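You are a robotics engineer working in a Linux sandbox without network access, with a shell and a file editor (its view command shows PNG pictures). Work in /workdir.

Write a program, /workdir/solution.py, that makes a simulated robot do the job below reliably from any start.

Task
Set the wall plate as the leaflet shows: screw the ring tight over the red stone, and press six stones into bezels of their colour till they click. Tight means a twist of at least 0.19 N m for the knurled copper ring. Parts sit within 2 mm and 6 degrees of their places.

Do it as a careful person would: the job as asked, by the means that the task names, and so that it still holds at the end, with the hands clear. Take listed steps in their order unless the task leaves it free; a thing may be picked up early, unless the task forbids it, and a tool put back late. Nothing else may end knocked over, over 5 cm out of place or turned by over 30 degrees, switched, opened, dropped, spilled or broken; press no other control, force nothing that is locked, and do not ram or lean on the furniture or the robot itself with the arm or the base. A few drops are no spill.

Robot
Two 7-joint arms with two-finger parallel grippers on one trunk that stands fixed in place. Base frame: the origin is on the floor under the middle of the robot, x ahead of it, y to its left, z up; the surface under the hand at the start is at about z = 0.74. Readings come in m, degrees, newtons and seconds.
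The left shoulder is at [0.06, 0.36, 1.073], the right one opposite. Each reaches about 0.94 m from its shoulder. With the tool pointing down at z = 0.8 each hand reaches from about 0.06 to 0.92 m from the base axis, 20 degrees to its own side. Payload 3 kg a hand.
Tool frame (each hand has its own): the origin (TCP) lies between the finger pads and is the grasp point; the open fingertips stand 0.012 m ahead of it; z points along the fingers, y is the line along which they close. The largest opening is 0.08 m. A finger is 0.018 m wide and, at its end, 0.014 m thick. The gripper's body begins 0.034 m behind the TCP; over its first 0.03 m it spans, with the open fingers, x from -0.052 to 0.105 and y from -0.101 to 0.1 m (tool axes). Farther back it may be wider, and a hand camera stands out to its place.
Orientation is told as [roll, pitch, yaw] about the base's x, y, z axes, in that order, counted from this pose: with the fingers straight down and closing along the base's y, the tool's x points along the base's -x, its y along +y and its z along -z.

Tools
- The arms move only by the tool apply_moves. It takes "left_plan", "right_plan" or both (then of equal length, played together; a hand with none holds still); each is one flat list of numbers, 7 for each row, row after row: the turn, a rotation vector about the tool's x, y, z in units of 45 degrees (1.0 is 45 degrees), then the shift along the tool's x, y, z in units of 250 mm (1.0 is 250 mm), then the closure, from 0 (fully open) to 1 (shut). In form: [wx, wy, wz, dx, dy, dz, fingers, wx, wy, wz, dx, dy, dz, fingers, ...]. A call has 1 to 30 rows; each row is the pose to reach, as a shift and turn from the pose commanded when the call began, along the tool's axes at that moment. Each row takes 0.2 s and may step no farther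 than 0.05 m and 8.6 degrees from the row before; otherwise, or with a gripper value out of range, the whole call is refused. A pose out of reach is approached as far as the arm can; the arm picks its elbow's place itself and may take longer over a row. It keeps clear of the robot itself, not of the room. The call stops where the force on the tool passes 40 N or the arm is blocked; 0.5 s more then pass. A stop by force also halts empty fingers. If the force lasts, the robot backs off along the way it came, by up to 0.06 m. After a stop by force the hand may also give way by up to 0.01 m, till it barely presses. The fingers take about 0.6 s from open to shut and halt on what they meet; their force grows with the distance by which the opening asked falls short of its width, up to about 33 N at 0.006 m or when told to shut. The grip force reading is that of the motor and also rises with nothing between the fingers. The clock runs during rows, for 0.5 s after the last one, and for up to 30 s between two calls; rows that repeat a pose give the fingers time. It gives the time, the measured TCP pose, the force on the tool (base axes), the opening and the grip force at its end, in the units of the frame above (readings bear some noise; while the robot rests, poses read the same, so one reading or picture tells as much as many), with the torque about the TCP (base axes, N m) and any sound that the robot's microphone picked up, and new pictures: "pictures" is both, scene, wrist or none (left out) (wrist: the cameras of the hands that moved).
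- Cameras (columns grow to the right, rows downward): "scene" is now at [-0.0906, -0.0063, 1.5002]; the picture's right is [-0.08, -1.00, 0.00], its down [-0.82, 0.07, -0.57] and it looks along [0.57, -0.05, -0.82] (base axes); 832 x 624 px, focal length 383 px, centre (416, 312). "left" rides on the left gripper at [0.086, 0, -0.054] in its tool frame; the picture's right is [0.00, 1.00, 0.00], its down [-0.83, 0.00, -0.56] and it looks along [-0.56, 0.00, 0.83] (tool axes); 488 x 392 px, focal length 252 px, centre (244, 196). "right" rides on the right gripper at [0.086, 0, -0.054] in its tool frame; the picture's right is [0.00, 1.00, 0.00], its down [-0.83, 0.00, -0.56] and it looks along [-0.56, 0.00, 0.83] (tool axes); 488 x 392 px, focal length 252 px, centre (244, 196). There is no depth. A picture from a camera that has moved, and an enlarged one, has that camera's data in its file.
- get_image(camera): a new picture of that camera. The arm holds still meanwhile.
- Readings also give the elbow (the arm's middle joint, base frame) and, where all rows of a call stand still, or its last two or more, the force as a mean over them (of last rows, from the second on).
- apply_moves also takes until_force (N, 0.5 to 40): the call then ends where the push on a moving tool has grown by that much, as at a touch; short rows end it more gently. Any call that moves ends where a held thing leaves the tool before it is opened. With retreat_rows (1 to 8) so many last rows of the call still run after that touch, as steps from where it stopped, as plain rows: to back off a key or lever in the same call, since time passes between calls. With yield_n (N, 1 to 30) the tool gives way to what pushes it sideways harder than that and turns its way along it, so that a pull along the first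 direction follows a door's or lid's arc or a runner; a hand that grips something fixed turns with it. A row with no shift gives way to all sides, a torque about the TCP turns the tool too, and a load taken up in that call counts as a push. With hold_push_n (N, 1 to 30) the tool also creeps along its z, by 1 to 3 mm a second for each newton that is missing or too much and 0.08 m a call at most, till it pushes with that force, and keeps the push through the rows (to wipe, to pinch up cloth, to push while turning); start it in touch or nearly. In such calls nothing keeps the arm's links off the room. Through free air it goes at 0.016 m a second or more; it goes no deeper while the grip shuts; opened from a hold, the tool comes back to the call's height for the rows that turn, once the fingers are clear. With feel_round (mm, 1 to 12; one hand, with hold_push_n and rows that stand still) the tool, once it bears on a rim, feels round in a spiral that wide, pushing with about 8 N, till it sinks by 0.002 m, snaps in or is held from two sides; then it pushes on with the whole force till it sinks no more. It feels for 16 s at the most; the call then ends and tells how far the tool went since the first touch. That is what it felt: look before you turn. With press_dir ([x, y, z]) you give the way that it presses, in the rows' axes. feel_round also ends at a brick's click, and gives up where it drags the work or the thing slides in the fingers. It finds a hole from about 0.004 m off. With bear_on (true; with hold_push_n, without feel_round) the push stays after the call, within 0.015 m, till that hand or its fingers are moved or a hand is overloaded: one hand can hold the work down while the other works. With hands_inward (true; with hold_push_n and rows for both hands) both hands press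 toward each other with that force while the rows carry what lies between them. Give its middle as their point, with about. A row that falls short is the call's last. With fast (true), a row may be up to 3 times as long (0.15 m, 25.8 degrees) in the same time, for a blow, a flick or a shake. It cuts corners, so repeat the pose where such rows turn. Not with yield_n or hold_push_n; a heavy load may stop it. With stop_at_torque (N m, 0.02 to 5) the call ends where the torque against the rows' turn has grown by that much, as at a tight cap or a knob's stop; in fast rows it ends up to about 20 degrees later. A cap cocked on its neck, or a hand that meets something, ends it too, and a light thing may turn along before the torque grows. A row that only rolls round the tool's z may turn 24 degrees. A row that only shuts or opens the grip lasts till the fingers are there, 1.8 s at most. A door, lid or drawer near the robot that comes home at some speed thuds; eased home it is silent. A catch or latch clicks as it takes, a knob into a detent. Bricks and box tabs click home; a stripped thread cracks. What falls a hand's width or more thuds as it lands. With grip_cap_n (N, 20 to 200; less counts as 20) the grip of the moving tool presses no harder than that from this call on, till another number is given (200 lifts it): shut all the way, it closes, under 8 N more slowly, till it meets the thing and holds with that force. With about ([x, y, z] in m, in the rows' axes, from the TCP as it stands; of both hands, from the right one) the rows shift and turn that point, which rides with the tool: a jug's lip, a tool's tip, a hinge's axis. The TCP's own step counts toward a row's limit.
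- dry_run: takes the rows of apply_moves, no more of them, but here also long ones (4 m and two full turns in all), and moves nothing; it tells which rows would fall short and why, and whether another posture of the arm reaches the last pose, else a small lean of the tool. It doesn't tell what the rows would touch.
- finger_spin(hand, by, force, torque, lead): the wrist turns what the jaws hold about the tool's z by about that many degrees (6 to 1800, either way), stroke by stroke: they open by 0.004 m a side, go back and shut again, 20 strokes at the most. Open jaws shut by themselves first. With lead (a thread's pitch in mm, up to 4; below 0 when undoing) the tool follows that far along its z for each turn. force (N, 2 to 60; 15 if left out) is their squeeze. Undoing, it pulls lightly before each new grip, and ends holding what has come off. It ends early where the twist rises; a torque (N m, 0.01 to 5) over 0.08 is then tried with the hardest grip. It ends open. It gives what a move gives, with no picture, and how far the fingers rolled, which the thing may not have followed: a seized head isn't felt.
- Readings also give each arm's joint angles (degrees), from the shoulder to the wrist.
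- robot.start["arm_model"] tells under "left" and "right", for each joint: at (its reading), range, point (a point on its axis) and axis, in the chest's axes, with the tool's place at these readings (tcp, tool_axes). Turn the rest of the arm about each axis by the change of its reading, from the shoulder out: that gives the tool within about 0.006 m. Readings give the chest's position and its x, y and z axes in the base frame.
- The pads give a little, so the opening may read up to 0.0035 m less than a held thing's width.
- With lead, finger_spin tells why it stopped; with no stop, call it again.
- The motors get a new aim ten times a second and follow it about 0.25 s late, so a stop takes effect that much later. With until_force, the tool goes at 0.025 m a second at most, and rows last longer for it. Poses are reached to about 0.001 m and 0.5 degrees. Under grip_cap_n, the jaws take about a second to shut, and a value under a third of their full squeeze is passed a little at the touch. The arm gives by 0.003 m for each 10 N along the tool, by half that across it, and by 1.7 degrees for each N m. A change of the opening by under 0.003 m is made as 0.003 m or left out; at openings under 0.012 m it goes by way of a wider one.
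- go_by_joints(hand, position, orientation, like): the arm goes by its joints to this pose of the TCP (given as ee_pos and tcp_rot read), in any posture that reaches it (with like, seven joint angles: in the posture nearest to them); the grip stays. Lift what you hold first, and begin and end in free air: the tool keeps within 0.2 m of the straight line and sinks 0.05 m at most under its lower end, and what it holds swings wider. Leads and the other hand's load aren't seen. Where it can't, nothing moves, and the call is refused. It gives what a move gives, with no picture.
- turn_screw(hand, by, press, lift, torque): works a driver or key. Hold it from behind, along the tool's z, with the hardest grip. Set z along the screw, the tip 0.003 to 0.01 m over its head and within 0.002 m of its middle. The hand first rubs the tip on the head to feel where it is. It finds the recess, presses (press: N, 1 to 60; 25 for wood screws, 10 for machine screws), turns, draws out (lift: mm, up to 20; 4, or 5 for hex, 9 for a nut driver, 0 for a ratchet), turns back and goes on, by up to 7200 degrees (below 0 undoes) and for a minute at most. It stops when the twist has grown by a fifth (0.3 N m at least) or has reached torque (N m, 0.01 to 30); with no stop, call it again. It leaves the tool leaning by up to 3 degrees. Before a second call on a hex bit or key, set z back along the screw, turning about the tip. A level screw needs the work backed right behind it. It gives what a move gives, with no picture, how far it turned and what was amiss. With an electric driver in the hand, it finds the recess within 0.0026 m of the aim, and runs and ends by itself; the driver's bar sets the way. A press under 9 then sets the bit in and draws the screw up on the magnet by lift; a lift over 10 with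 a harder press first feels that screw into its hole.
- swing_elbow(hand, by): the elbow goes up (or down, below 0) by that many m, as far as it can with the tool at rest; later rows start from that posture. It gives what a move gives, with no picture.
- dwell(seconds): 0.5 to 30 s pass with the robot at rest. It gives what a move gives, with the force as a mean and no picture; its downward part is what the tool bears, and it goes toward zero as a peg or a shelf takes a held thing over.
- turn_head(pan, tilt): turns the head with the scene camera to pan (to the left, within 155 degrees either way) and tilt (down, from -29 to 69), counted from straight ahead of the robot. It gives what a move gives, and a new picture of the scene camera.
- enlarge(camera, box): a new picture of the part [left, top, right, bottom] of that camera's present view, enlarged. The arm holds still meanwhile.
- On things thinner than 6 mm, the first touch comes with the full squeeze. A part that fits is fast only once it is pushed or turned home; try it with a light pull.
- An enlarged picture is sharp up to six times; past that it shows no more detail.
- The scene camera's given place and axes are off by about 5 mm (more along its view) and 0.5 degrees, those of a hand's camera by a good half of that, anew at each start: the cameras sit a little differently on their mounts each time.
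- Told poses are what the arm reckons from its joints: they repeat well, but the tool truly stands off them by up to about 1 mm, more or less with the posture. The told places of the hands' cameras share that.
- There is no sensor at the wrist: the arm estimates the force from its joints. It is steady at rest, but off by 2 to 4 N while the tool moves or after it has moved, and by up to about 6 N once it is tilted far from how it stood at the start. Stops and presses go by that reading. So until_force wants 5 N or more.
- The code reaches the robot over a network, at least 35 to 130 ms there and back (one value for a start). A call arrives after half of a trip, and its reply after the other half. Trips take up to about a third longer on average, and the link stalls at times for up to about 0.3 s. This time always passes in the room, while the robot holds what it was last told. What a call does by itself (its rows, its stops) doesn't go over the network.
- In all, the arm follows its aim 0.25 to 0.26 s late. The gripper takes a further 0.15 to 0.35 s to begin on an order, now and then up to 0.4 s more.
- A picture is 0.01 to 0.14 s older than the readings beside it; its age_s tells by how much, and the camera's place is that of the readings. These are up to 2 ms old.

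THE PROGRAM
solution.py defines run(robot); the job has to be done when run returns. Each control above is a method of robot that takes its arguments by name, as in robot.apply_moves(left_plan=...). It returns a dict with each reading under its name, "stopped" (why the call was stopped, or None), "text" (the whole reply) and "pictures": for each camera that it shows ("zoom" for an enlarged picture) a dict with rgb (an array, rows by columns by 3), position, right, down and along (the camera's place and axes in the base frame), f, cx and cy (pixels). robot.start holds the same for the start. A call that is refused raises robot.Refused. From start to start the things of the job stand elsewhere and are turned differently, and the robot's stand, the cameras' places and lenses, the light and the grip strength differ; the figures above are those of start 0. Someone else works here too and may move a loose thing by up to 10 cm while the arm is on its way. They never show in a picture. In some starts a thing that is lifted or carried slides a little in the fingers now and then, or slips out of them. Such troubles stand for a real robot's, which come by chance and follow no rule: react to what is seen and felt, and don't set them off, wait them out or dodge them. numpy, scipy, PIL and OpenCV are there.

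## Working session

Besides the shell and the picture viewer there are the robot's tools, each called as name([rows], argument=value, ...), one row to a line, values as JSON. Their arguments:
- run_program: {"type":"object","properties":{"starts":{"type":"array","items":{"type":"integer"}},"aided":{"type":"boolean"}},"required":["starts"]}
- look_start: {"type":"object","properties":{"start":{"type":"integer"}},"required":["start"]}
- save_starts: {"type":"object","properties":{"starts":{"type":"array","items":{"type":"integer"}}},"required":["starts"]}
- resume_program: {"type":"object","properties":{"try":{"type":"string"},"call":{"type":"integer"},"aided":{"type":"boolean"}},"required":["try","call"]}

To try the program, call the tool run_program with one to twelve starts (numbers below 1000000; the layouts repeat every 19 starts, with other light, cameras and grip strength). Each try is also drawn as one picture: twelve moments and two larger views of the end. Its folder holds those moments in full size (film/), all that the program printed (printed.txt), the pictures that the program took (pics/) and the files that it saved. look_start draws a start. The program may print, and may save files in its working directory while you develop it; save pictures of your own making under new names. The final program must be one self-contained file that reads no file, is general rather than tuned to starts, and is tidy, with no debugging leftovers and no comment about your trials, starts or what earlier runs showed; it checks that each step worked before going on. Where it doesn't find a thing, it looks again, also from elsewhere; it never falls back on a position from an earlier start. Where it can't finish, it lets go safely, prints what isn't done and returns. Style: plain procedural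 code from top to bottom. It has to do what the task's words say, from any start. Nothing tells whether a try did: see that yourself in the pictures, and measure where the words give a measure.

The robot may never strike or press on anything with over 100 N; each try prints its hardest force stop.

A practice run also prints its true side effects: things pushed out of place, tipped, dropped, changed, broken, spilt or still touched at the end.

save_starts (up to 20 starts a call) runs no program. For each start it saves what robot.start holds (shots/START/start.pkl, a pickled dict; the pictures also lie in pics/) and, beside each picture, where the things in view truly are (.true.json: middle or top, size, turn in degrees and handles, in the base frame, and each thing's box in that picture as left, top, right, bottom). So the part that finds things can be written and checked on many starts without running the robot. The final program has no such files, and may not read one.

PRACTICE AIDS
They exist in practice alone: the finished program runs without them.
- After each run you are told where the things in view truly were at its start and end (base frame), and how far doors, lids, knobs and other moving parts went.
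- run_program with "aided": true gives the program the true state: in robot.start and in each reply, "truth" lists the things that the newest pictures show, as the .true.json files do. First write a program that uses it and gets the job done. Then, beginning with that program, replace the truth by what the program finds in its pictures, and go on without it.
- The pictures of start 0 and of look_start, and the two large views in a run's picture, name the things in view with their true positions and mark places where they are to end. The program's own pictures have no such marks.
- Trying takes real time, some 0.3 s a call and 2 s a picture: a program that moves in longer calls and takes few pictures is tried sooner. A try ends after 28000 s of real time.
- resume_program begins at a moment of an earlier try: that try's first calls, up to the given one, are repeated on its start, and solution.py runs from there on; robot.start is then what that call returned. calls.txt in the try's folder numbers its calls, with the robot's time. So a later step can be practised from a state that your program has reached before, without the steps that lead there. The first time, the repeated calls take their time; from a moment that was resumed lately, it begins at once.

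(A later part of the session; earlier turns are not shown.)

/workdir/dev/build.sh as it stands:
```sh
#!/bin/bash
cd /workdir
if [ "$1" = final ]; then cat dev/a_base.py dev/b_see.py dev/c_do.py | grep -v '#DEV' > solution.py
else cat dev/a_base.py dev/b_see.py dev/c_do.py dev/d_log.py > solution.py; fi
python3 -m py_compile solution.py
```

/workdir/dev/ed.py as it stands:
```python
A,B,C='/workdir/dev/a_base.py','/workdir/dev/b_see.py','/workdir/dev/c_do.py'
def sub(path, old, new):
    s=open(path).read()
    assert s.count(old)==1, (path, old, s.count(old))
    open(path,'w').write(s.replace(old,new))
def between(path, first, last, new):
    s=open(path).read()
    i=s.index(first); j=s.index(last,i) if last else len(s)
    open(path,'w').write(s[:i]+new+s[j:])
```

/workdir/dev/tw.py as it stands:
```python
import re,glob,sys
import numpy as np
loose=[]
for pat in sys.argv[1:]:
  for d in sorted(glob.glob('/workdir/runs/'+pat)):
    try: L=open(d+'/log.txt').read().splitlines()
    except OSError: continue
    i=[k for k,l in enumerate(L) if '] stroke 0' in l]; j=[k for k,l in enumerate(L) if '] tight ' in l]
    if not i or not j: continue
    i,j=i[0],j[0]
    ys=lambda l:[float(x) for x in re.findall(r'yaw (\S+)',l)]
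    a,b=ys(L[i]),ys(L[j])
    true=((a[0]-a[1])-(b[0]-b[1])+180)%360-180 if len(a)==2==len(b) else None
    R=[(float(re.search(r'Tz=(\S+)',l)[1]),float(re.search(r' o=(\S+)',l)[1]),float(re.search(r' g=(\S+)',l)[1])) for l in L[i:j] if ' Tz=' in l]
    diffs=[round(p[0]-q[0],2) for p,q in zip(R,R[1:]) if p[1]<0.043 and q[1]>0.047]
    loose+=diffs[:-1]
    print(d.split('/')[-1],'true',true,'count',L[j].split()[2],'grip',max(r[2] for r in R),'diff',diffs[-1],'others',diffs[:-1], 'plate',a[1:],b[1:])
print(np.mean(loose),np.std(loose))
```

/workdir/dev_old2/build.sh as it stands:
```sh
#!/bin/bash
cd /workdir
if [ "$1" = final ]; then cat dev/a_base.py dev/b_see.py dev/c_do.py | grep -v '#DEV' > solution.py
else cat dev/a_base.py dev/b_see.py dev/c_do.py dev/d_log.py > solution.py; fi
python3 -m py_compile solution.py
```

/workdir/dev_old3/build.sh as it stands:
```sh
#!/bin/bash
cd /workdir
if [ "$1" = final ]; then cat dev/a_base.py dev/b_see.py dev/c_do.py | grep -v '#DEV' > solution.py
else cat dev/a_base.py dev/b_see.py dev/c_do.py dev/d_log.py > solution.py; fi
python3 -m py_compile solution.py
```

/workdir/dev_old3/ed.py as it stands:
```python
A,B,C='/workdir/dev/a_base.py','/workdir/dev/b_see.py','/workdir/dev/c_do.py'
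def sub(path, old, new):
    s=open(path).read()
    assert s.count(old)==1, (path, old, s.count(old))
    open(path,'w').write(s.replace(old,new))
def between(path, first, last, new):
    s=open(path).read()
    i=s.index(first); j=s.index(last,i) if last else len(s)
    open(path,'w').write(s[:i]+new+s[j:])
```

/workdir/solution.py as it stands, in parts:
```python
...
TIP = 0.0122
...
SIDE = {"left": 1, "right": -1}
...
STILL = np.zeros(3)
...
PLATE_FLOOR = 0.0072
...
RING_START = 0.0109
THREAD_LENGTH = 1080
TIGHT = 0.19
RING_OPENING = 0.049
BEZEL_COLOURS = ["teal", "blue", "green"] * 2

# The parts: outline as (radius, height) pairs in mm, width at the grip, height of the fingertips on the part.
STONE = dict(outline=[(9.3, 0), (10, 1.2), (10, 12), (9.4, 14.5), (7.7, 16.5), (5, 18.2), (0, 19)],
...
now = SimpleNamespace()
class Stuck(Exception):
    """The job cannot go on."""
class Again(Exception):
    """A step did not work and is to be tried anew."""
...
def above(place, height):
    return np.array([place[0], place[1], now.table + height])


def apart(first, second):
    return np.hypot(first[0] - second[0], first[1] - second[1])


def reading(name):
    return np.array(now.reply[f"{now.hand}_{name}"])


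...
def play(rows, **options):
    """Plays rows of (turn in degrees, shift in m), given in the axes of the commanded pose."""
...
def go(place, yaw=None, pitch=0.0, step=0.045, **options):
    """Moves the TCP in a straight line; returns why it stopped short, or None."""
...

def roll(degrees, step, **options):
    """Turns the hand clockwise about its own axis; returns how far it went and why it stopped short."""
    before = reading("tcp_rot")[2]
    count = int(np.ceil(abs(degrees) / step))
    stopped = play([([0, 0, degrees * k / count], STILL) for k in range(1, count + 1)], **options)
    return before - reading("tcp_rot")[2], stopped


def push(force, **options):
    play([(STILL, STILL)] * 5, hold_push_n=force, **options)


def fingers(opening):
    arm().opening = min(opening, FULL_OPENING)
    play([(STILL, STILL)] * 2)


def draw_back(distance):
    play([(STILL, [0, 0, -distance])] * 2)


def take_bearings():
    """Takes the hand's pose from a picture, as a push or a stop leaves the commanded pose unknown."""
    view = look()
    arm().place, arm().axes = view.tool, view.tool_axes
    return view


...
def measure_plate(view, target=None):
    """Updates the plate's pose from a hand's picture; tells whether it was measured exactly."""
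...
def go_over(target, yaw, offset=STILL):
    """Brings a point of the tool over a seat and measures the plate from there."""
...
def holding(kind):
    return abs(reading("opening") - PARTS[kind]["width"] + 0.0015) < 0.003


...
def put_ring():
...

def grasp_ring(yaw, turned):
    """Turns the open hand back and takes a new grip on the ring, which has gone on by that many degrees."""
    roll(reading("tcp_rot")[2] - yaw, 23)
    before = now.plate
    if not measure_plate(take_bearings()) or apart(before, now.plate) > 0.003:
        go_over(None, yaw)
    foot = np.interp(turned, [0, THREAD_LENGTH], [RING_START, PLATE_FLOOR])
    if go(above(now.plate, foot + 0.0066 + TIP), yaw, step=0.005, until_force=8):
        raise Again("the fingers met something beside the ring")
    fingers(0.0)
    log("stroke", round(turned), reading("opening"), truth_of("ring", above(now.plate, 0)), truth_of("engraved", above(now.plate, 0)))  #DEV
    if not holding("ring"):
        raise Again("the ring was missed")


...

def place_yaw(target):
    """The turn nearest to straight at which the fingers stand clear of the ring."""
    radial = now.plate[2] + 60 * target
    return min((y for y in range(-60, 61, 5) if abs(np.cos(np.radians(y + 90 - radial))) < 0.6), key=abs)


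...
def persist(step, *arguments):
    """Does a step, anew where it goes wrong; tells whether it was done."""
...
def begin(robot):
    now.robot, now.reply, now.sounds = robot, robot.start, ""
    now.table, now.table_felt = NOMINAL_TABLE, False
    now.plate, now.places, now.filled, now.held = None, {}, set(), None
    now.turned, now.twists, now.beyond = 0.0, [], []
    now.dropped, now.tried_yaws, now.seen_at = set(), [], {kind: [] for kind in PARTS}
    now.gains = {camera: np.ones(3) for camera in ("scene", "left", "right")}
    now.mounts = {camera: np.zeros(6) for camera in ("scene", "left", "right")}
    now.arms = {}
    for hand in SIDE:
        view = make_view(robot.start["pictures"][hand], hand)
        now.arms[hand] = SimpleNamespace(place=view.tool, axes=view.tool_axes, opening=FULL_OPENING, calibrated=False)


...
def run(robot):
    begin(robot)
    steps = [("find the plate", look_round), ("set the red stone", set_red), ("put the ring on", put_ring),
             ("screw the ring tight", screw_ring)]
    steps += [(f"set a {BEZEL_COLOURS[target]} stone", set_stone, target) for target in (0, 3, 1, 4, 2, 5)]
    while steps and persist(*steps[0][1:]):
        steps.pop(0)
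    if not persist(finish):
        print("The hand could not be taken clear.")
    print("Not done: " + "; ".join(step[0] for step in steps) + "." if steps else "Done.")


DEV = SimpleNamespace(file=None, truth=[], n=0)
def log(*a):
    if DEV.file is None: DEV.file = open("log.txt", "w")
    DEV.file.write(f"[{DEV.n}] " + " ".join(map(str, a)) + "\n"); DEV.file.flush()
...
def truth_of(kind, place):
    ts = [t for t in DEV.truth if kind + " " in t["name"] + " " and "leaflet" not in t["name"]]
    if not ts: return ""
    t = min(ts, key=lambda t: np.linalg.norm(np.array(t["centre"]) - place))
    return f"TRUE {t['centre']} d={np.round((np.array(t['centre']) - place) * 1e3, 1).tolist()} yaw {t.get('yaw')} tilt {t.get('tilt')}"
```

```bash
cd /workdir && cat > dev/t.py <<'EOF'
from ed import *
between(C, 'def grasp_ring(', 'def place_yaw(', '''def grasp_ring(yaw):
    """Turns the open hand back to that yaw and takes a new grip on the ring."""
    roll(reading("tcp_rot")[2] - yaw, 23)
    before = now.plate
    if not measure_plate(take_bearings()) or apart(before, now.plate) > 0.003:
        go_over(None, yaw)
    foot = np.interp(now.turned, [0, THREAD_LENGTH], [RING_START, PLATE_FLOOR])
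    if go(above(now.plate, foot + 0.0066 + TIP), yaw, step=0.005, until_force=8):
        raise Again("the fingers met something beside the ring")
    fingers(0.0)
    log("stroke", round(now.turned), reading("opening"), truth_of("ring", above(now.plate, 0)), truth_of("engraved", above(now.plate, 0)))  #DEV
    if not holding("ring"):
        raise Again("the ring was missed")


def turn_ring(degrees):
    """One stroke under a push. Returns the twist that the ring bore at its end.

    The torque reading drifts whenever the arm moves, so the twist is taken as its fall when the fingers open.
    """
    grasp_ring(degrees / 2 - 20 * SIDE[now.hand])
    now.turned += roll(degrees, 12 if abs(degrees) > 60 else 3, hold_push_n=8, stop_at_torque=0.45)
    holding_on = reading("ft_torque")[2]
    fingers(RING_OPENING)
    twist = holding_on - reading("ft_torque")[2]
    log("twist", round(now.turned), round(twist, 2))  #DEV
    draw_back(0.007)
    return twist


def screw_ring():
    """Screws the ring on in long strokes and then in short ones till it is tight; backs off where it binds early."""
    if not now.turned:
        put_ring()
    twists = [0.0]
    for _ in range(40):
        twist = turn_ring(np.clip(THREAD_LENGTH - now.turned, LAST_STROKE, LONG_STROKE))
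        if now.turned > THREAD_LENGTH - 100:
            twists.append(twist)
        elif twist > TIGHT + 0.09:
            turn_ring(-LONG_STROKE)
        if max(twists) > TIGHT + 0.09 or sum(t > TIGHT + 0.03 for t in twists) > 1:
            draw_back(0.03)
            take_bearings()
            log("tight", round(now.turned), truth_of("ring", above(now.plate, 0)), truth_of("engraved", above(now.plate, 0)))  #DEV
            print(f"The ring bears a twist of {max(twists):.2f} N m.")
            return
    raise Stuck("the ring did not get tight")


''')
between(A, 'def roll(', 'def push(', '''def roll(degrees, step, **options):
    """Turns the hand clockwise about its own axis; returns how far it went."""
    before = reading("tcp_rot")[2]
    count = max(1, int(np.ceil(abs(degrees) / step)))
    play([([0, 0, degrees * k / count], STILL) for k in range(1, count + 1)], **options)
    return before - reading("tcp_rot")[2]


''')
sub(A, 'RING_OPENING = 0.049\n', 'RING_OPENING = 0.049\nLONG_STROKE = 160\nLAST_STROKE = 14\n')
sub(C, '''    steps = [("find the plate", look_round), ("set the red stone", set_red), ("put the ring on", put_ring),
             ("screw the ring tight", screw_ring)]
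''', '''    steps = [("find the plate", look_round), ("set the red stone", set_red), ("screw the ring tight", screw_ring)]
''')
sub(C, "now.turned, now.twists, now.beyond = 0.0, [], []", "now.turned, now.beyond = 0.0, []")
EOF
python3 dev/t.py && dev/build.sh && cat >> solution.py <<'EOF'

def run(robot):
    begin(robot)
    for step in (look_round, set_red, screw_ring, finish):
        persist(step)
EOF
sed -i "s/if '\] tighten' in l: tl=.*/if '] twist' in l: tl+=' '+':'.join(l.split()[2:4])/" dev/sum.py
```

```text
(no output)
```

run_program(starts=[23,17,13,7,15], aided=true)

```text
start 23: the program ran to its end; ended at 180 s after 139 calls; force stops 0; side effects: none; picture: runs/022_start23/film.png
truly, at the start (base frame, m): engraved wall plate middle [0.5, -0.141, 0.748], turned -87.0 degrees; large red stone middle [0.362, -0.062, 0.752], turned -3.0 degrees; teal stone middle [0.273, -0.008, 0.749], turned -90.0 degrees; blue stone middle [0.355, -0.219, 0.749], turned -177.0 degrees; green stone middle [0.267, -0.265, 0.749], turned -57.0 degrees; teal stone middle [0.318, -0.29, 0.749], turned 11.0 degrees; blue stone middle [0.435, 0.08, 0.749], turned 95.0 degrees; green stone middle [0.561, -0.267, 0.749], turned 108.0 degrees; knurled copper ring middle [0.342, -0.156, 0.746], turned -21.0 degrees; polish flask middle [0.625, -0.417, 0.787], turned -90.0 degrees; rouge stick middle [0.625, -0.497, 0.775], turned -90.0 degrees; round brass pill case middle [0.61, 0.14, 0.749], turned -90.0 degrees; polishing caddy middle [0.42, -0.547, 0.758], turned -90.0 degrees; yellow stone middle [0.485, -0.255, 0.749], turned -90.0 degrees; wall plate leaflet middle [0.76, -0.082, 0.873], turned -87.0 degrees; brown mailer right lid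 wing middle [0.542, 0.251, 0.741], turned to 0.0 degrees (shut 90.0, open 0.0)
truly, at the end (base frame, m): engraved wall plate middle [0.499, -0.141, 0.748], turned -87.0 degrees; large red stone middle [0.5, -0.141, 0.759], turned -3.0 degrees; teal stone middle [0.273, -0.008, 0.749], turned -90.0 degrees; blue stone middle [0.355, -0.219, 0.749], turned -177.0 degrees; green stone middle [0.267, -0.265, 0.749], turned -57.0 degrees; teal stone middle [0.318, -0.29, 0.749], turned 11.0 degrees; blue stone middle [0.435, 0.08, 0.749], turned 95.0 degrees; green stone middle [0.561, -0.267, 0.749], turned 108.0 degrees; knurled copper ring middle [0.499, -0.141, 0.753], turned -36.0 degrees; polishing caddy middle [0.42, -0.547, 0.758], turned -90.0 degrees; brown mailer left inner wall middle [0.38, 0.526, 0.741], turned to -0.0 degrees (shut 90.0, open 0.0); brown mailer left wall top middle [0.38, 0.493, 0.741], turned to -0.0 degrees (shut 90.0, open 0.0); brown mailer left front ear middle [0.299, 0.448, 0.741], turned to -0.0 degrees (shut 90.0, open 0.0); brown mailer left outer wall middle [0.38, 0.459, 0.741], turned to -0.0 degrees (shut 90.0, open 0.0); brown mailer left back ear middle [0.46, 0.448, 0.741], turned to 0.0 degrees (shut 90.0, open 0.0); brown mailer front wall middle [0.298, 0.345, 0.741], turned to 0.0 degrees (shut 90.0, open 0.0)
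truly, parts that move: brown mailer right lid wing turns from 90 (shut) to 0 (open) degrees: 0 at the start, 0 to 0 on the way, 0 at the end; brown mailer right back ear turns from 90 (shut) to 0 (open) degrees: 0 at the start, 0 to 0 on the way, 0 at the end; brown mailer right inner wall turns from 90 (shut) to 0 (open) degrees: -0 at the start, -0 to -0 on the way, -0 at the end; brown mailer right wall top turns from 90 (shut) to 0 (open) degrees: -0 at the start, -0 to -0 on the way, -0 at the end; brown mailer left inner wall turns from 90 (shut) to 0 (open) degrees: -0 at the start, -0 to -0 on the way, -0 at the end; brown mailer left wall top turns from 90 (shut) to 0 (open) degrees: -0 at the start, -0 to -0 on the way, -0 at the end; brown mailer left front ear turns from 90 (shut) to 0 (open) degrees: -0 at the start, -0 to -0 on the way, -0 at the end; brown mailer left outer wall turns from 90 (shut) to 0 (open) degrees: -0 at the start, -0 to -0 on the way, -0 at the end
The ring bears a twist of 0.33 N m.

start 17: the program ran to its end; ended at 240 s after 188 calls; force stops 0; side effects: none; picture: runs/022_start17/film.png
truly, at the start (base frame, m): engraved wall plate middle [0.494, -0.017, 0.748], turned -164.0 degrees; large red stone middle [0.437, 0.181, 0.752], turned 102.0 degrees; teal stone middle [0.347, 0.158, 0.749], turned 0.0 degrees; blue stone middle [0.342, -0.169, 0.749], turned -135.0 degrees; green stone middle [0.314, 0.11, 0.749], turned 41.0 degrees; teal stone middle [0.365, -0.01, 0.749], turned 49.0 degrees; blue stone middle [0.27, 0.133, 0.749], turned -1.0 degrees; green stone middle [0.486, 0.138, 0.749], turned 28.0 degrees; knurled copper ring middle [0.276, 0.198, 0.746], turned 3.0 degrees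; brown mailer right lid wing middle [0.543, 0.351, 0.741], turned to 0.0 degrees (shut 90.0, open 0.0); brown mailer right back ear middle [0.461, 0.343, 0.741], turned to 0.0 degrees (shut 90.0, open 0.0); brown mailer lid middle [0.542, 0.445, 0.741], turned to -0.0 degrees (shut 90.0, open 0.0); brown mailer back wall middle [0.462, 0.445, 0.741], turned to -0.0 degrees (shut 90.0, open 0.0); brown mailer tuck flap middle [0.619, 0.445, 0.741], turned to -0.0 degrees (shut 90.0, open 0.0); brown mailer right outer wall middle [0.38, 0.331, 0.741], turned to -0.0 degrees (shut 90.0, open 0.0); brown mailer middle [0.38, 0.445, 0.741], turned -90.0 degrees
truly, at the end (base frame, m): engraved wall plate middle [0.491, -0.016, 0.748], turned -164.0 degrees; large red stone middle [0.491, -0.016, 0.759], turned 101.0 degrees; teal stone middle [0.347, 0.158, 0.749], turned 0.0 degrees; blue stone middle [0.342, -0.169, 0.749], turned -135.0 degrees; green stone middle [0.314, 0.11, 0.749], turned 41.0 degrees; teal stone middle [0.365, -0.01, 0.749], turned 49.0 degrees; blue stone middle [0.27, 0.133, 0.749], turned -1.0 degrees; green stone middle [0.486, 0.138, 0.749], turned 28.0 degrees; knurled copper ring middle [0.491, -0.016, 0.753], turned -25.0 degrees; brown mailer left outer wall middle [0.38, 0.559, 0.741], turned to -0.0 degrees (shut 90.0, open 0.0); brown mailer left wall top middle [0.38, 0.593, 0.741], turned to -0.0 degrees (shut 90.0, open 0.0); brown mailer left inner wall middle [0.38, 0.626, 0.741], turned to -0.0 degrees (shut 90.0, open 0.0); polishing caddy middle [0.42, -0.447, 0.758], turned -90.0 degrees; brown mailer front wall middle [0.298, 0.445, 0.741], turned to 0.0 degrees (shut 90.0, open 0.0); brown mailer middle [0.38, 0.445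, 0.741], turned -90.0 degrees; brown mailer left back ear middle [0.461, 0.547, 0.741], turned to 0.0 degrees (shut 90.0, open 0.0)
truly, parts that move: brown mailer right lid wing turns from 90 (shut) to 0 (open) degrees: 0 at the start, 0 to 0 on the way, 0 at the end; brown mailer right back ear turns from 90 (shut) to 0 (open) degrees: 0 at the start, 0 to 0 on the way, 0 at the end; brown mailer lid turns from 90 (shut) to 0 (open) degrees: -0 at the start, -0 to -0 on the way, -0 at the end; brown mailer back wall turns from 90 (shut) to 0 (open) degrees: -0 at the start, -0 to -0 on the way, -0 at the end; brown mailer tuck flap turns from 90 (shut) to 0 (open) degrees: -0 at the start, -0 to -0 on the way, -0 at the end; brown mailer right outer wall turns from 90 (shut) to 0 (open) degrees: -0 at the start, -0 to -0 on the way, -0 at the end; brown mailer right wall top turns from 90 (shut) to 0 (open) degrees: -0 at the start, -0 to -0 on the way, -0 at the end; brown mailer left front ear turns from 90 (shut) to 0 (open) degrees: -0 at the start, -0 to -0 on the way, -0 at the end
The ring bears a twist of 0.26 N m.

start 13: the program ran to its end; ended at 190 s after 146 calls; force stops 0; side effects: none; picture: runs/022_start13/film.png
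truly, at the start (base frame, m): engraved wall plate middle [0.521, -0.017, 0.748], turned 76.0 degrees; large red stone middle [0.365, -0.068, 0.752], turned -89.0 degrees; teal stone middle [0.364, 0.158, 0.749], turned -131.0 degrees; blue stone middle [0.599, -0.194, 0.749], turned 49.0 degrees; green stone middle [0.427, 0.127, 0.749], turned 9.0 degrees; teal stone middle [0.386, -0.136, 0.749], turned 34.0 degrees; blue stone middle [0.469, 0.185, 0.749], turned -172.0 degrees; green stone middle [0.354, 0.01, 0.749], turned 14.0 degrees; knurled copper ring middle [0.315, -0.162, 0.746], turned 134.0 degrees; yellow stone middle [0.535, -0.155, 0.749], turned -90.0 degrees; polish flask middle [0.675, -0.317, 0.787], turned -90.0 degrees; wall plate leaflet middle [0.804, 0.03, 0.873], turned -89.0 degrees; brown mailer right inner wall middle [0.43, 0.264, 0.741], turned to -0.0 degrees (shut 90.0, open 0.0); brown mailer right wall top middle [0.43, 0.297, 0.741], turned to -0.0 degrees (shut 90.0, open 0.0); brown mailer right back ear middle [0.511, 0.343, 0.741], turned to 0.0 degrees (shut 90.0, open 0.0); brown mailer right outer wall middle [0.43, 0.331, 0.741], turned to -0.0 degrees (shut 90.0, open 0.0)
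truly, at the end (base frame, m): engraved wall plate middle [0.523, -0.019, 0.748], turned 76.0 degrees; large red stone middle [0.524, -0.018, 0.759], turned -69.0 degrees; teal stone middle [0.364, 0.158, 0.749], turned -131.0 degrees; blue stone middle [0.599, -0.194, 0.749], turned 49.0 degrees; green stone middle [0.427, 0.127, 0.749], turned 9.0 degrees; teal stone middle [0.386, -0.136, 0.749], turned 34.0 degrees; blue stone middle [0.469, 0.185, 0.749], turned -172.0 degrees; green stone middle [0.354, 0.01, 0.749], turned 14.0 degrees; knurled copper ring middle [0.523, -0.019, 0.753], turned 117.0 degrees; brown mailer left front ear middle [0.349, 0.547, 0.741], turned to -0.0 degrees (shut 90.0, open 0.0); brown mailer left outer wall middle [0.43, 0.559, 0.741], turned to -0.0 degrees (shut 90.0, open 0.0); brown mailer left wall top middle [0.43, 0.593, 0.741], turned to -0.0 degrees (shut 90.0, open 0.0); brown mailer front wall middle [0.348, 0.445, 0.741], turned to 0.0 degrees (shut 90.0, open 0.0); brown mailer left inner wall middle [0.43, 0.626, 0.741], turned to -0.0 degrees (shut 90.0, open 0.0); polishing caddy middle [0.47, -0.447, 0.758], turned -90.0 degrees; brown mailer middle [0.43, 0.445, 0.741], turned -90.0 degrees
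truly, parts that move: brown mailer right inner wall turns from 90 (shut) to 0 (open) degrees: -0 at the start, -0 to -0 on the way, -0 at the end; brown mailer right wall top turns from 90 (shut) to 0 (open) degrees: -0 at the start, -0 to -0 on the way, -0 at the end; brown mailer right back ear turns from 90 (shut) to 0 (open) degrees: 0 at the start, 0 to 0 on the way, 0 at the end; brown mailer right outer wall turns from 90 (shut) to 0 (open) degrees: -0 at the start, -0 to -0 on the way, -0 at the end; brown mailer left front ear turns from 90 (shut) to 0 (open) degrees: -0 at the start, -0 to -0 on the way, -0 at the end; brown mailer left outer wall turns from 90 (shut) to 0 (open) degrees: -0 at the start, -0 to -0 on the way, -0 at the end; brown mailer left wall top turns from 90 (shut) to 0 (open) degrees: -0 at the start, -0 to -0 on the way, -0 at the end; brown mailer front wall turns from 90 (shut) to 0 (open) degrees: 0 at the start, 0 to 0 on the way, 0 at the end
The ring bears a twist of 0.40 N m.

start 7: the program ran to its end; ended at 181 s after 139 calls; force stops 0; side effects: none; picture: runs/022_start7/film.png
truly, at the start (base frame, m): engraved wall plate middle [0.444, -0.121, 0.748], turned -75.0 degrees; large red stone middle [0.311, -0.169, 0.752], turned -179.0 degrees; teal stone middle [0.393, 0.007, 0.749], turned 171.0 degrees; blue stone middle [0.29, -0.123, 0.749], turned 169.0 degrees; green stone middle [0.555, 0.072, 0.749], turned 104.0 degrees; teal stone middle [0.244, -0.265, 0.749], turned -109.0 degrees; blue stone middle [0.432, 0.044, 0.749], turned -179.0 degrees; green stone middle [0.309, -0.293, 0.749], turned 46.0 degrees; knurled copper ring middle [0.37, 0.061, 0.746], turned -115.0 degrees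; brown mailer right lid wing middle [0.542, 0.251, 0.741], turned to 0.0 degrees (shut 90.0, open 0.0); brown mailer right back ear middle [0.46, 0.243, 0.741], turned to 0.0 degrees (shut 90.0, open 0.0); round brass pill case middle [0.61, 0.14, 0.749], turned -90.0 degrees; brown mailer lid middle [0.542, 0.345, 0.741], turned to -0.0 degrees (shut 90.0, open 0.0); brown mailer tuck flap middle [0.619, 0.345, 0.741], turned to -0.0 degrees (shut 90.0, open 0.0); brown mailer back wall middle [0.462, 0.345, 0.741], turned to -0.0 degrees (shut 90.0, open 0.0); brown mailer right outer wall middle [0.38, 0.231, 0.741], turned to -0.0 degrees (shut 90.0, open 0.0)
truly, at the end (base frame, m): engraved wall plate middle [0.444, -0.122, 0.748], turned -75.0 degrees; large red stone middle [0.444, -0.121, 0.759], turned -179.0 degrees; teal stone middle [0.393, 0.007, 0.749], turned 171.0 degrees; blue stone middle [0.29, -0.123, 0.749], turned 169.0 degrees; green stone middle [0.555, 0.072, 0.749], turned 104.0 degrees; teal stone middle [0.244, -0.265, 0.749], turned -109.0 degrees; blue stone middle [0.432, 0.044, 0.749], turned -179.0 degrees; green stone middle [0.309, -0.293, 0.749], turned 46.0 degrees; knurled copper ring middle [0.444, -0.122, 0.753], turned -114.0 degrees; brown mailer left inner wall middle [0.38, 0.526, 0.741], turned to -0.0 degrees (shut 90.0, open 0.0); polishing caddy middle [0.42, -0.547, 0.758], turned -90.0 degrees; brown mailer left wall top middle [0.38, 0.493, 0.741], turned to -0.0 degrees (shut 90.0, open 0.0); brown mailer left front ear middle [0.299, 0.448, 0.741], turned to -0.0 degrees (shut 90.0, open 0.0); brown mailer left outer wall middle [0.38, 0.459, 0.741], turned to -0.0 degrees (shut 90.0, open 0.0); brown mailer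 left back ear middle [0.46, 0.448, 0.741], turned to 0.0 degrees (shut 90.0, open 0.0); brown mailer front wall middle [0.298, 0.345, 0.741], turned to 0.0 degrees (shut 90.0, open 0.0)
truly, parts that move: brown mailer right lid wing turns from 90 (shut) to 0 (open) degrees: 0 at the start, 0 to 0 on the way, 0 at the end; brown mailer right back ear turns from 90 (shut) to 0 (open) degrees: 0 at the start, 0 to 0 on the way, 0 at the end; brown mailer lid turns from 90 (shut) to 0 (open) degrees: -0 at the start, -0 to -0 on the way, -0 at the end; brown mailer tuck flap turns from 90 (shut) to 0 (open) degrees: -0 at the start, -0 to -0 on the way, -0 at the end; brown mailer back wall turns from 90 (shut) to 0 (open) degrees: -0 at the start, -0 to -0 on the way, -0 at the end; brown mailer right outer wall turns from 90 (shut) to 0 (open) degrees: -0 at the start, -0 to -0 on the way, -0 at the end; brown mailer right wall top turns from 90 (shut) to 0 (open) degrees: -0 at the start, -0 to -0 on the way, -0 at the end; brown mailer right inner wall turns from 90 (shut) to 0 (open) degrees: -0 at the start, -0 to -0 on the way, -0 at the end
The ring bears a twist of 0.44 N m.

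start 15: the program ran to its end; ended at 258 s after 202 calls; force stops 0; side effects: none; picture: runs/022_start15/film.png
truly, at the start (base frame, m): engraved wall plate middle [0.471, 0.054, 0.748], turned -1.0 degrees; large red stone middle [0.304, 0.16, 0.752], turned 179.0 degrees; teal stone middle [0.38, 0.17, 0.749], turned -21.0 degrees; blue stone middle [0.441, -0.074, 0.749], turned 16.0 degrees; green stone middle [0.284, 0.093, 0.749], turned -81.0 degrees; teal stone middle [0.357, -0.129, 0.749], turned -33.0 degrees; blue stone middle [0.59, -0.041, 0.749], turned -79.0 degrees; green stone middle [0.4, -0.131, 0.749], turned 16.0 degrees; knurled copper ring middle [0.277, -0.072, 0.746], turned -34.0 degrees; polish flask middle [0.625, -0.267, 0.787], turned -90.0 degrees; wall plate leaflet middle [0.746, 0.026, 0.873], turned -90.0 degrees; yellow stone middle [0.485, -0.105, 0.749], turned -90.0 degrees; white stone middle [0.555, 0.165, 0.749], turned -90.0 degrees; rouge stick middle [0.625, -0.347, 0.775], turned -90.0 degrees; brown mailer right inner wall middle [0.38, 0.314, 0.741], turned to -0.0 degrees (shut 90.0, open 0.0); round brass pill case middle [0.61, 0.29, 0.749], turned -90.0 degrees
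truly, at the end (base frame, m): engraved wall plate middle [0.471, 0.055, 0.748], turned -1.0 degrees; large red stone middle [0.471, 0.055, 0.759], turned -161.0 degrees; teal stone middle [0.38, 0.17, 0.749], turned -21.0 degrees; blue stone middle [0.441, -0.074, 0.749], turned 16.0 degrees; green stone middle [0.284, 0.093, 0.749], turned -81.0 degrees; teal stone middle [0.357, -0.129, 0.749], turned -33.0 degrees; blue stone middle [0.59, -0.041, 0.749], turned -79.0 degrees; green stone middle [0.4, -0.131, 0.749], turned 16.0 degrees; knurled copper ring middle [0.471, 0.055, 0.753], turned -53.0 degrees; brown mailer left front ear middle [0.299, 0.598, 0.741], turned to -0.0 degrees (shut 90.0, open 0.0); brown mailer front wall middle [0.298, 0.495, 0.741], turned to 0.0 degrees (shut 90.0, open 0.0); brown mailer left outer wall middle [0.38, 0.609, 0.741], turned to -0.0 degrees (shut 90.0, open 0.0); brown mailer middle [0.38, 0.495, 0.741], turned -90.0 degrees; brown mailer left wall top middle [0.38, 0.643, 0.741], turned to -0.0 degrees (shut 90.0, open 0.0); brown mailer left inner wall middle [0.38, 0.676, 0.741], turned to -0.0 degrees (shut 90.0, open 0.0); polishing caddy middle [0.42, -0.397, 0.758], turned -90.0 degrees
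truly, parts that move: brown mailer right inner wall turns from 90 (shut) to 0 (open) degrees: -0 at the start, -0 to -0 on the way, -0 at the end; brown mailer left front ear turns from 90 (shut) to 0 (open) degrees: -0 at the start, -0 to -0 on the way, -0 at the end; brown mailer front wall turns from 90 (shut) to 0 (open) degrees: 0 at the start, 0 to 0 on the way, 0 at the end; brown mailer left outer wall turns from 90 (shut) to 0 (open) degrees: -0 at the start, -0 to -0 on the way, -0 at the end; brown mailer left wall top turns from 90 (shut) to 0 (open) degrees: -0 at the start, -0 to -0 on the way, -0 at the end; brown mailer left inner wall turns from 90 (shut) to 0 (open) degrees: -0 at the start, -0 to -0 on the way, -0 at the end; brown mailer right wall top turns from 90 (shut) to 0 (open) degrees: -0 at the start, -0 to -0 on the way, -0 at the end; brown mailer right outer wall turns from 90 (shut) to 0 (open) degrees: -0 at the start, -0 to -0 on the way, -0 at the end
The ring bears a twist of 0.32 N m.
```

```bash
cd /workdir && python3 dev/tw.py '022_*'; python3 dev/sum.py '022_*'
```

```text
022_start13 true 16.0 count 1132 grip 41.4 diff 0.4 others [0.03, 0.0, -0.02, 0.03, 0.0, -0.02, 0.06, 0.18, 0.17, -0.37] plate [76.0] [76.0]
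022_start15 true 19.0 count 1211 grip 26.4 diff 0.32 others [-0.01, 0.03, -0.02, -0.02, -0.03, -0.04, -0.02, 0.01, 0.03, 0.09, 0.04, 0.18, 0.13, 0.11, 0.1, 0.04, 0.23, 0.02] plate [-1.0] [-1.0]
022_start17 true 19.0 count 1194 grip 22.6 diff 0.25 others [-0.02, 0.02, 0.0, -0.01, -0.03, 0.01, -0.03, -0.02, 0.16, 0.06, 0.09, 0.13, 0.2, 0.02, 0.26, 0.06] plate [-164.0] [-164.0]
022_start23 true 14.0 count 1120 grip 25.6 diff 0.33 others [0.0, 0.0, -0.04, 0.01, 0.01, -0.02, -0.02, -0.02, 0.06] plate [-87.0] [-87.0]
022_start7 true 18.0 count 1117 grip 30.7 diff 0.44 others [0.0, 0.0, 0.04, 0.0, -0.04, -0.02, 0.1, -0.03, -0.11] plate [-75.0] [-75.0]
0.0282258064516129 0.08970424871349662
== 022_start7 grip 30.7 
   low 7.2 10.2 | pressed  | ring  160:0.0 320:0.0 479:0.04 639:0.0 799:-0.04 959:-0.02 1080:0.1 1092:-0.03 1104:-0.11 1117:0.44
== 022_start13 grip 41.5 
   low 6.7 10.3 | pressed  | ring  160:0.03 320:0.0 480:-0.02 640:0.03 800:0.0 960:-0.02 1080:0.06 1094:0.18 1106:0.17 1118:-0.37 1132:0.4
== 022_start15 grip 26.6 
   low 7.3 10.4 | pressed  | ring  160:-0.01 320:0.03 480:-0.02 641:-0.02 800:-0.03 960:-0.04 1080:-0.02 1094:0.01 1108:0.03 1122:0.09 1136:0.04 1149:0.18 1163:0.13 1169:0.11 1175:0.1 1179:0.04 1192:0.23 1198:0.02 1211:0.32
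== 022_start17 grip 22.6 
   low 6.7 10.3 | pressed  | ring  160:-0.02 320:0.02 480:0.0 640:-0.01 800:-0.03 960:0.01 1080:-0.03 1094:-0.02 1108:0.16 1122:0.06 1136:0.09 1149:0.13 1163:0.2 1165:0.02 1178:0.26 1180:0.06 1194:0.25
== 022_start23 grip 25.8 
   low 7.0 10.3 | pressed  | ring  160:0.0 320:0.0 480:-0.04 640:0.01 800:0.01 960:-0.02 1080:-0.02 1094:-0.02 1107:0.06 1120:0.33
```

```bash
cd /workdir && cat > dev/t.py <<'EOF'
from ed import *
sub(C, '''    grasp_ring(degrees / 2 - 20 * SIDE[now.hand])
    now.turned += roll(degrees, 12 if abs(degrees) > 60 else 3, hold_push_n=8, stop_at_torque=0.45)
''', '''    yaw, middle, way = reading("tcp_rot")[2], -20 * SIDE[now.hand], np.sign(degrees)
    grasp_ring(yaw if abs(yaw - degrees - middle) < LONG_STROKE / 2 else middle + way * LONG_STROKE / 2)
    now.turned += roll(degrees - 4 * way, 12 if abs(degrees) > 60 else 3, hold_push_n=8, stop_at_torque=0.4)
    now.turned += roll(4 * way, 2, hold_push_n=8)
''')
sub(C, '''    """Turns the open hand back to that yaw and takes a new grip on the ring."""''', '''    """Turns the open hand to that yaw and takes a new grip on the ring."""''')
sub(A, 'LAST_STROKE = 14', 'SHORT_STROKE = 13')
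sub(C, 'LAST_STROKE', 'SHORT_STROKE')
EOF
python3 dev/t.py && dev/build.sh && cat >> solution.py <<'EOF'

def run(robot):
    begin(robot)
    for step in (look_round, set_red, screw_ring):
        persist(step)
    for _ in range(10):
        turn_ring(SHORT_STROKE)
    persist(finish)
EOF
```

```text
(no output)
```

run_program(starts=[17,13,15,1], aided=true)

```text
start 17: the program ran to its end; ended at 311 s after 256 calls; force stops 0; side effects: none; picture: runs/023_start17/film.png
truly, at the start (base frame, m): engraved wall plate middle [0.494, -0.017, 0.748], turned -164.0 degrees; large red stone middle [0.437, 0.181, 0.752], turned 102.0 degrees; teal stone middle [0.347, 0.158, 0.749], turned 0.0 degrees; blue stone middle [0.342, -0.169, 0.749], turned -135.0 degrees; green stone middle [0.314, 0.11, 0.749], turned 41.0 degrees; teal stone middle [0.365, -0.01, 0.749], turned 49.0 degrees; blue stone middle [0.27, 0.133, 0.749], turned -1.0 degrees; green stone middle [0.486, 0.138, 0.749], turned 28.0 degrees; knurled copper ring middle [0.276, 0.198, 0.746], turned 3.0 degrees; brown mailer right lid wing middle [0.543, 0.351, 0.741], turned to 0.0 degrees (shut 90.0, open 0.0); brown mailer right back ear middle [0.461, 0.343, 0.741], turned to 0.0 degrees (shut 90.0, open 0.0); brown mailer lid middle [0.542, 0.445, 0.741], turned to -0.0 degrees (shut 90.0, open 0.0); brown mailer back wall middle [0.462, 0.445, 0.741], turned to -0.0 degrees (shut 90.0, open 0.0); brown mailer tuck flap middle [0.619, 0.445, 0.741], turned to -0.0 degrees (shut 90.0, open 0.0); brown mailer right outer wall middle [0.38, 0.331, 0.741], turned to -0.0 degrees (shut 90.0, open 0.0); brown mailer middle [0.38, 0.445, 0.741], turned -90.0 degrees
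truly, at the end (base frame, m): engraved wall plate middle [0.492, -0.016, 0.748], turned -164.0 degrees; large red stone middle [0.492, -0.016, 0.759], turned 102.0 degrees; teal stone middle [0.347, 0.158, 0.749], turned 0.0 degrees; blue stone middle [0.342, -0.169, 0.749], turned -135.0 degrees; green stone middle [0.314, 0.11, 0.749], turned 41.0 degrees; teal stone middle [0.365, -0.01, 0.749], turned 49.0 degrees; blue stone middle [0.27, 0.133, 0.749], turned -1.0 degrees; green stone middle [0.486, 0.138, 0.749], turned 28.0 degrees; knurled copper ring middle [0.492, -0.016, 0.753], turned -27.0 degrees; brown mailer left outer wall middle [0.38, 0.559, 0.741], turned to -0.0 degrees (shut 90.0, open 0.0); brown mailer left wall top middle [0.38, 0.593, 0.741], turned to -0.0 degrees (shut 90.0, open 0.0); brown mailer left inner wall middle [0.38, 0.626, 0.741], turned to -0.0 degrees (shut 90.0, open 0.0); polishing caddy middle [0.42, -0.447, 0.758], turned -90.0 degrees; brown mailer front wall middle [0.298, 0.445, 0.741], turned to 0.0 degrees (shut 90.0, open 0.0); brown mailer middle [0.38, 0.445, 0.741], turned -90.0 degrees; brown mailer left back ear middle [0.461, 0.547, 0.741], turned to 0.0 degrees (shut 90.0, open 0.0)
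truly, parts that move: brown mailer right lid wing turns from 90 (shut) to 0 (open) degrees: 0 at the start, 0 to 0 on the way, 0 at the end; brown mailer right back ear turns from 90 (shut) to 0 (open) degrees: 0 at the start, 0 to 0 on the way, 0 at the end; brown mailer lid turns from 90 (shut) to 0 (open) degrees: -0 at the start, -0 to -0 on the way, -0 at the end; brown mailer back wall turns from 90 (shut) to 0 (open) degrees: -0 at the start, -0 to -0 on the way, -0 at the end; brown mailer tuck flap turns from 90 (shut) to 0 (open) degrees: -0 at the start, -0 to -0 on the way, -0 at the end; brown mailer right outer wall turns from 90 (shut) to 0 (open) degrees: -0 at the start, -0 to -0 on the way, -0 at the end; brown mailer right wall top turns from 90 (shut) to 0 (open) degrees: -0 at the start, -0 to -0 on the way, -0 at the end; brown mailer left front ear turns from 90 (shut) to 0 (open) degrees: -0 at the start, -0 to -0 on the way, -0 at the end
The ring bears a twist of 0.39 N m.

start 13: the program ran to its end; ended at 271 s after 228 calls; force stops 0; side effects: none; picture: runs/023_start13/film.png
truly, at the start (base frame, m): engraved wall plate middle [0.521, -0.017, 0.748], turned 76.0 degrees; large red stone middle [0.365, -0.068, 0.752], turned -89.0 degrees; teal stone middle [0.364, 0.158, 0.749], turned -131.0 degrees; blue stone middle [0.599, -0.194, 0.749], turned 49.0 degrees; green stone middle [0.427, 0.127, 0.749], turned 9.0 degrees; teal stone middle [0.386, -0.136, 0.749], turned 34.0 degrees; blue stone middle [0.469, 0.185, 0.749], turned -172.0 degrees; green stone middle [0.354, 0.01, 0.749], turned 14.0 degrees; knurled copper ring middle [0.315, -0.162, 0.746], turned 134.0 degrees; yellow stone middle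 [0.535, -0.155, 0.749], turned -90.0 degrees; polish flask middle [0.675, -0.317, 0.787], turned -90.0 degrees; wall plate leaflet middle [0.804, 0.03, 0.873], turned -89.0 degrees; brown mailer right inner wall middle [0.43, 0.264, 0.741], turned to -0.0 degrees (shut 90.0, open 0.0); brown mailer right wall top middle [0.43, 0.297, 0.741], turned to -0.0 degrees (shut 90.0, open 0.0); brown mailer right back ear middle [0.511, 0.343, 0.741], turned to 0.0 degrees (shut 90.0, open 0.0); brown mailer right outer wall middle [0.43, 0.331, 0.741], turned to -0.0 degrees (shut 90.0, open 0.0)
truly, at the end (base frame, m): engraved wall plate middle [0.537, -0.016, 0.748], turned 46.0 degrees; large red stone middle [0.537, -0.016, 0.759], turned -99.0 degrees; teal stone middle [0.364, 0.158, 0.749], turned -131.0 degrees; blue stone middle [0.599, -0.194, 0.749], turned 49.0 degrees; green stone middle [0.427, 0.127, 0.749], turned 9.0 degrees; teal stone middle [0.386, -0.136, 0.749], turned 34.0 degrees; blue stone middle [0.469, 0.185, 0.749], turned -172.0 degrees; green stone middle [0.354, 0.01, 0.749], turned 14.0 degrees; knurled copper ring middle [0.537, -0.016, 0.753], turned 78.0 degrees; brown mailer left front ear middle [0.349, 0.547, 0.741], turned to -0.0 degrees (shut 90.0, open 0.0); brown mailer left outer wall middle [0.43, 0.559, 0.741], turned to -0.0 degrees (shut 90.0, open 0.0); brown mailer left wall top middle [0.43, 0.593, 0.741], turned to -0.0 degrees (shut 90.0, open 0.0); brown mailer front wall middle [0.348, 0.445, 0.741], turned to 0.0 degrees (shut 90.0, open 0.0); brown mailer left inner wall middle [0.43, 0.626, 0.741], turned to -0.0 degrees (shut 90.0, open 0.0); polishing caddy middle [0.47, -0.447, 0.758], turned -90.0 degrees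; brown mailer middle [0.43, 0.445, 0.741], turned -90.0 degrees
truly, parts that move: brown mailer right inner wall turns from 90 (shut) to 0 (open) degrees: -0 at the start, -0 to -0 on the way, -0 at the end; brown mailer right wall top turns from 90 (shut) to 0 (open) degrees: -0 at the start, -0 to -0 on the way, -0 at the end; brown mailer right back ear turns from 90 (shut) to 0 (open) degrees: 0 at the start, 0 to 0 on the way, 0 at the end; brown mailer right outer wall turns from 90 (shut) to 0 (open) degrees: -0 at the start, -0 to -0 on the way, -0 at the end; brown mailer left front ear turns from 90 (shut) to 0 (open) degrees: -0 at the start, -0 to -0 on the way, -0 at the end; brown mailer left outer wall turns from 90 (shut) to 0 (open) degrees: -0 at the start, -0 to -0 on the way, -0 at the end; brown mailer left wall top turns from 90 (shut) to 0 (open) degrees: -0 at the start, -0 to -0 on the way, -0 at the end; brown mailer front wall turns from 90 (shut) to 0 (open) degrees: 0 at the start, 0 to 0 on the way, 0 at the end
The ring bears a twist of 0.44 N m.

start 15: the program ran to its end; ended at 306 s after 250 calls; force stops 0; side effects: none; picture: runs/023_start15/film.png
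truly, at the start (base frame, m): engraved wall plate middle [0.471, 0.054, 0.748], turned -1.0 degrees; large red stone middle [0.304, 0.16, 0.752], turned 179.0 degrees; teal stone middle [0.38, 0.17, 0.749], turned -21.0 degrees; blue stone middle [0.441, -0.074, 0.749], turned 16.0 degrees; green stone middle [0.284, 0.093, 0.749], turned -81.0 degrees; teal stone middle [0.357, -0.129, 0.749], turned -33.0 degrees; blue stone middle [0.59, -0.041, 0.749], turned -79.0 degrees; green stone middle [0.4, -0.131, 0.749], turned 16.0 degrees; knurled copper ring middle [0.277, -0.072, 0.746], turned -34.0 degrees; polish flask middle [0.625, -0.267, 0.787], turned -90.0 degrees; wall plate leaflet middle [0.746, 0.026, 0.873], turned -90.0 degrees; yellow stone middle [0.485, -0.105, 0.749], turned -90.0 degrees; white stone middle [0.555, 0.165, 0.749], turned -90.0 degrees; rouge stick middle [0.625, -0.347, 0.775], turned -90.0 degrees; brown mailer right inner wall middle [0.38, 0.314, 0.741], turned to -0.0 degrees (shut 90.0, open 0.0); round brass pill case middle [0.61, 0.29, 0.749], turned -90.0 degrees
truly, at the end (base frame, m): engraved wall plate middle [0.472, 0.052, 0.748], turned -1.0 degrees; large red stone middle [0.472, 0.052, 0.759], turned 159.0 degrees; teal stone middle [0.38, 0.17, 0.749], turned -21.0 degrees; blue stone middle [0.441, -0.074, 0.749], turned 16.0 degrees; green stone middle [0.284, 0.093, 0.749], turned -81.0 degrees; teal stone middle [0.357, -0.129, 0.749], turned -33.0 degrees; blue stone middle [0.59, -0.041, 0.749], turned -79.0 degrees; green stone middle [0.4, -0.131, 0.749], turned 16.0 degrees; knurled copper ring middle [0.472, 0.052, 0.753], turned -55.0 degrees; brown mailer left front ear middle [0.299, 0.598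, 0.741], turned to -0.0 degrees (shut 90.0, open 0.0); brown mailer front wall middle [0.298, 0.495, 0.741], turned to 0.0 degrees (shut 90.0, open 0.0); brown mailer left outer wall middle [0.38, 0.609, 0.741], turned to -0.0 degrees (shut 90.0, open 0.0); brown mailer middle [0.38, 0.495, 0.741], turned -90.0 degrees; brown mailer left wall top middle [0.38, 0.643, 0.741], turned to -0.0 degrees (shut 90.0, open 0.0); brown mailer left inner wall middle [0.38, 0.676, 0.741], turned to -0.0 degrees (shut 90.0, open 0.0); polishing caddy middle [0.42, -0.397, 0.758], turned -90.0 degrees
truly, parts that move: brown mailer right inner wall turns from 90 (shut) to 0 (open) degrees: -0 at the start, -0 to -0 on the way, -0 at the end; brown mailer left front ear turns from 90 (shut) to 0 (open) degrees: -0 at the start, -0 to -0 on the way, -0 at the end; brown mailer front wall turns from 90 (shut) to 0 (open) degrees: 0 at the start, 0 to 0 on the way, 0 at the end; brown mailer left outer wall turns from 90 (shut) to 0 (open) degrees: -0 at the start, -0 to -0 on the way, -0 at the end; brown mailer left wall top turns from 90 (shut) to 0 (open) degrees: -0 at the start, -0 to -0 on the way, -0 at the end; brown mailer left inner wall turns from 90 (shut) to 0 (open) degrees: -0 at the start, -0 to -0 on the way, -0 at the end; brown mailer right wall top turns from 90 (shut) to 0 (open) degrees: -0 at the start, -0 to -0 on the way, -0 at the end; brown mailer right outer wall turns from 90 (shut) to 0 (open) degrees: -0 at the start, -0 to -0 on the way, -0 at the end
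The ring bears a twist of 0.32 N m.

start 1: the program ran to its end; ended at 287 s after 240 calls; force stops 0; side effects: none; picture: runs/023_start1/film.png
truly, at the start (base frame, m): engraved wall plate middle [0.553, -0.078, 0.748], turned -87.0 degrees; large red stone middle [0.424, -0.082, 0.752], turned 101.0 degrees; teal stone middle [0.483, 0.117, 0.749], turned 152.0 degrees; blue stone middle [0.555, 0.042, 0.749], turned 33.0 degrees; green stone middle [0.42, 0.041, 0.749], turned -139.0 degrees; teal stone middle [0.397, 0.114, 0.749], turned 7.0 degrees; blue stone middle [0.401, -0.035, 0.749], turned -157.0 degrees; green stone middle [0.611, -0.241, 0.749], turned 99.0 degrees; knurled copper ring middle [0.378, -0.177, 0.746], turned 98.0 degrees; polish flask middle [0.675, -0.367, 0.787], turned -90.0 degrees; round brass pill case middle [0.66, 0.19, 0.749], turned -90.0 degrees; rouge stick middle [0.675, -0.447, 0.775], turned -90.0 degrees; white stone middle [0.605, 0.065, 0.749], turned -90.0 degrees; yellow stone middle [0.535, -0.205, 0.749], turned -90.0 degrees; wall plate leaflet middle [0.795, -0.055, 0.873], turned -91.0 degrees; brown mailer right lid wing middle [0.592, 0.301, 0.741], turned to 0.0 degrees (shut 90.0, open 0.0)
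truly, at the end (base frame, m): engraved wall plate middle [0.551, -0.077, 0.748], turned -87.0 degrees; large red stone middle [0.55, -0.077, 0.759], turned 100.0 degrees; teal stone middle [0.483, 0.117, 0.749], turned 152.0 degrees; blue stone middle [0.555, 0.042, 0.749], turned 33.0 degrees; green stone middle [0.42, 0.041, 0.749], turned -139.0 degrees; teal stone middle [0.397, 0.114, 0.749], turned 7.0 degrees; blue stone middle [0.401, -0.035, 0.749], turned -157.0 degrees; green stone middle [0.611, -0.241, 0.749], turned 99.0 degrees; knurled copper ring middle [0.551, -0.077, 0.753], turned 148.0 degrees; brown mailer left front ear middle [0.349, 0.498, 0.741], turned to -0.0 degrees (shut 90.0, open 0.0); brown mailer left inner wall middle [0.43, 0.576, 0.741], turned to -0.0 degrees (shut 90.0, open 0.0); brown mailer left wall top middle [0.43, 0.543, 0.741], turned to -0.0 degrees (shut 90.0, open 0.0); brown mailer left outer wall middle [0.43, 0.509, 0.741], turned to -0.0 degrees (shut 90.0, open 0.0); polishing caddy middle [0.47, -0.497, 0.758], turned -90.0 degrees; brown mailer front wall middle [0.348, 0.395, 0.741], turned to 0.0 degrees (shut 90.0, open 0.0); brown mailer middle [0.43, 0.395, 0.741], turned -90.0 degrees
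truly, parts that move: brown mailer right lid wing turns from 90 (shut) to 0 (open) degrees: 0 at the start, 0 to 0 on the way, 0 at the end; brown mailer right inner wall turns from 90 (shut) to 0 (open) degrees: -0 at the start, -0 to -0 on the way, -0 at the end; brown mailer right wall top turns from 90 (shut) to 0 (open) degrees: -0 at the start, -0 to -0 on the way, -0 at the end; brown mailer right outer wall turns from 90 (shut) to 0 (open) degrees: -0 at the start, -0 to -0 on the way, -0 at the end; brown mailer right back ear turns from 90 (shut) to 0 (open) degrees: 0 at the start, 0 to 0 on the way, 0 at the end; brown mailer left front ear turns from 90 (shut) to 0 (open) degrees: -0 at the start, -0 to -0 on the way, -0 at the end; brown mailer left inner wall turns from 90 (shut) to 0 (open) degrees: -0 at the start, -0 to -0 on the way, -0 at the end; brown mailer left wall top turns from 90 (shut) to 0 (open) degrees: -0 at the start, -0 to -0 on the way, -0 at the end
The ring bears a twist of 0.28 N m.
```

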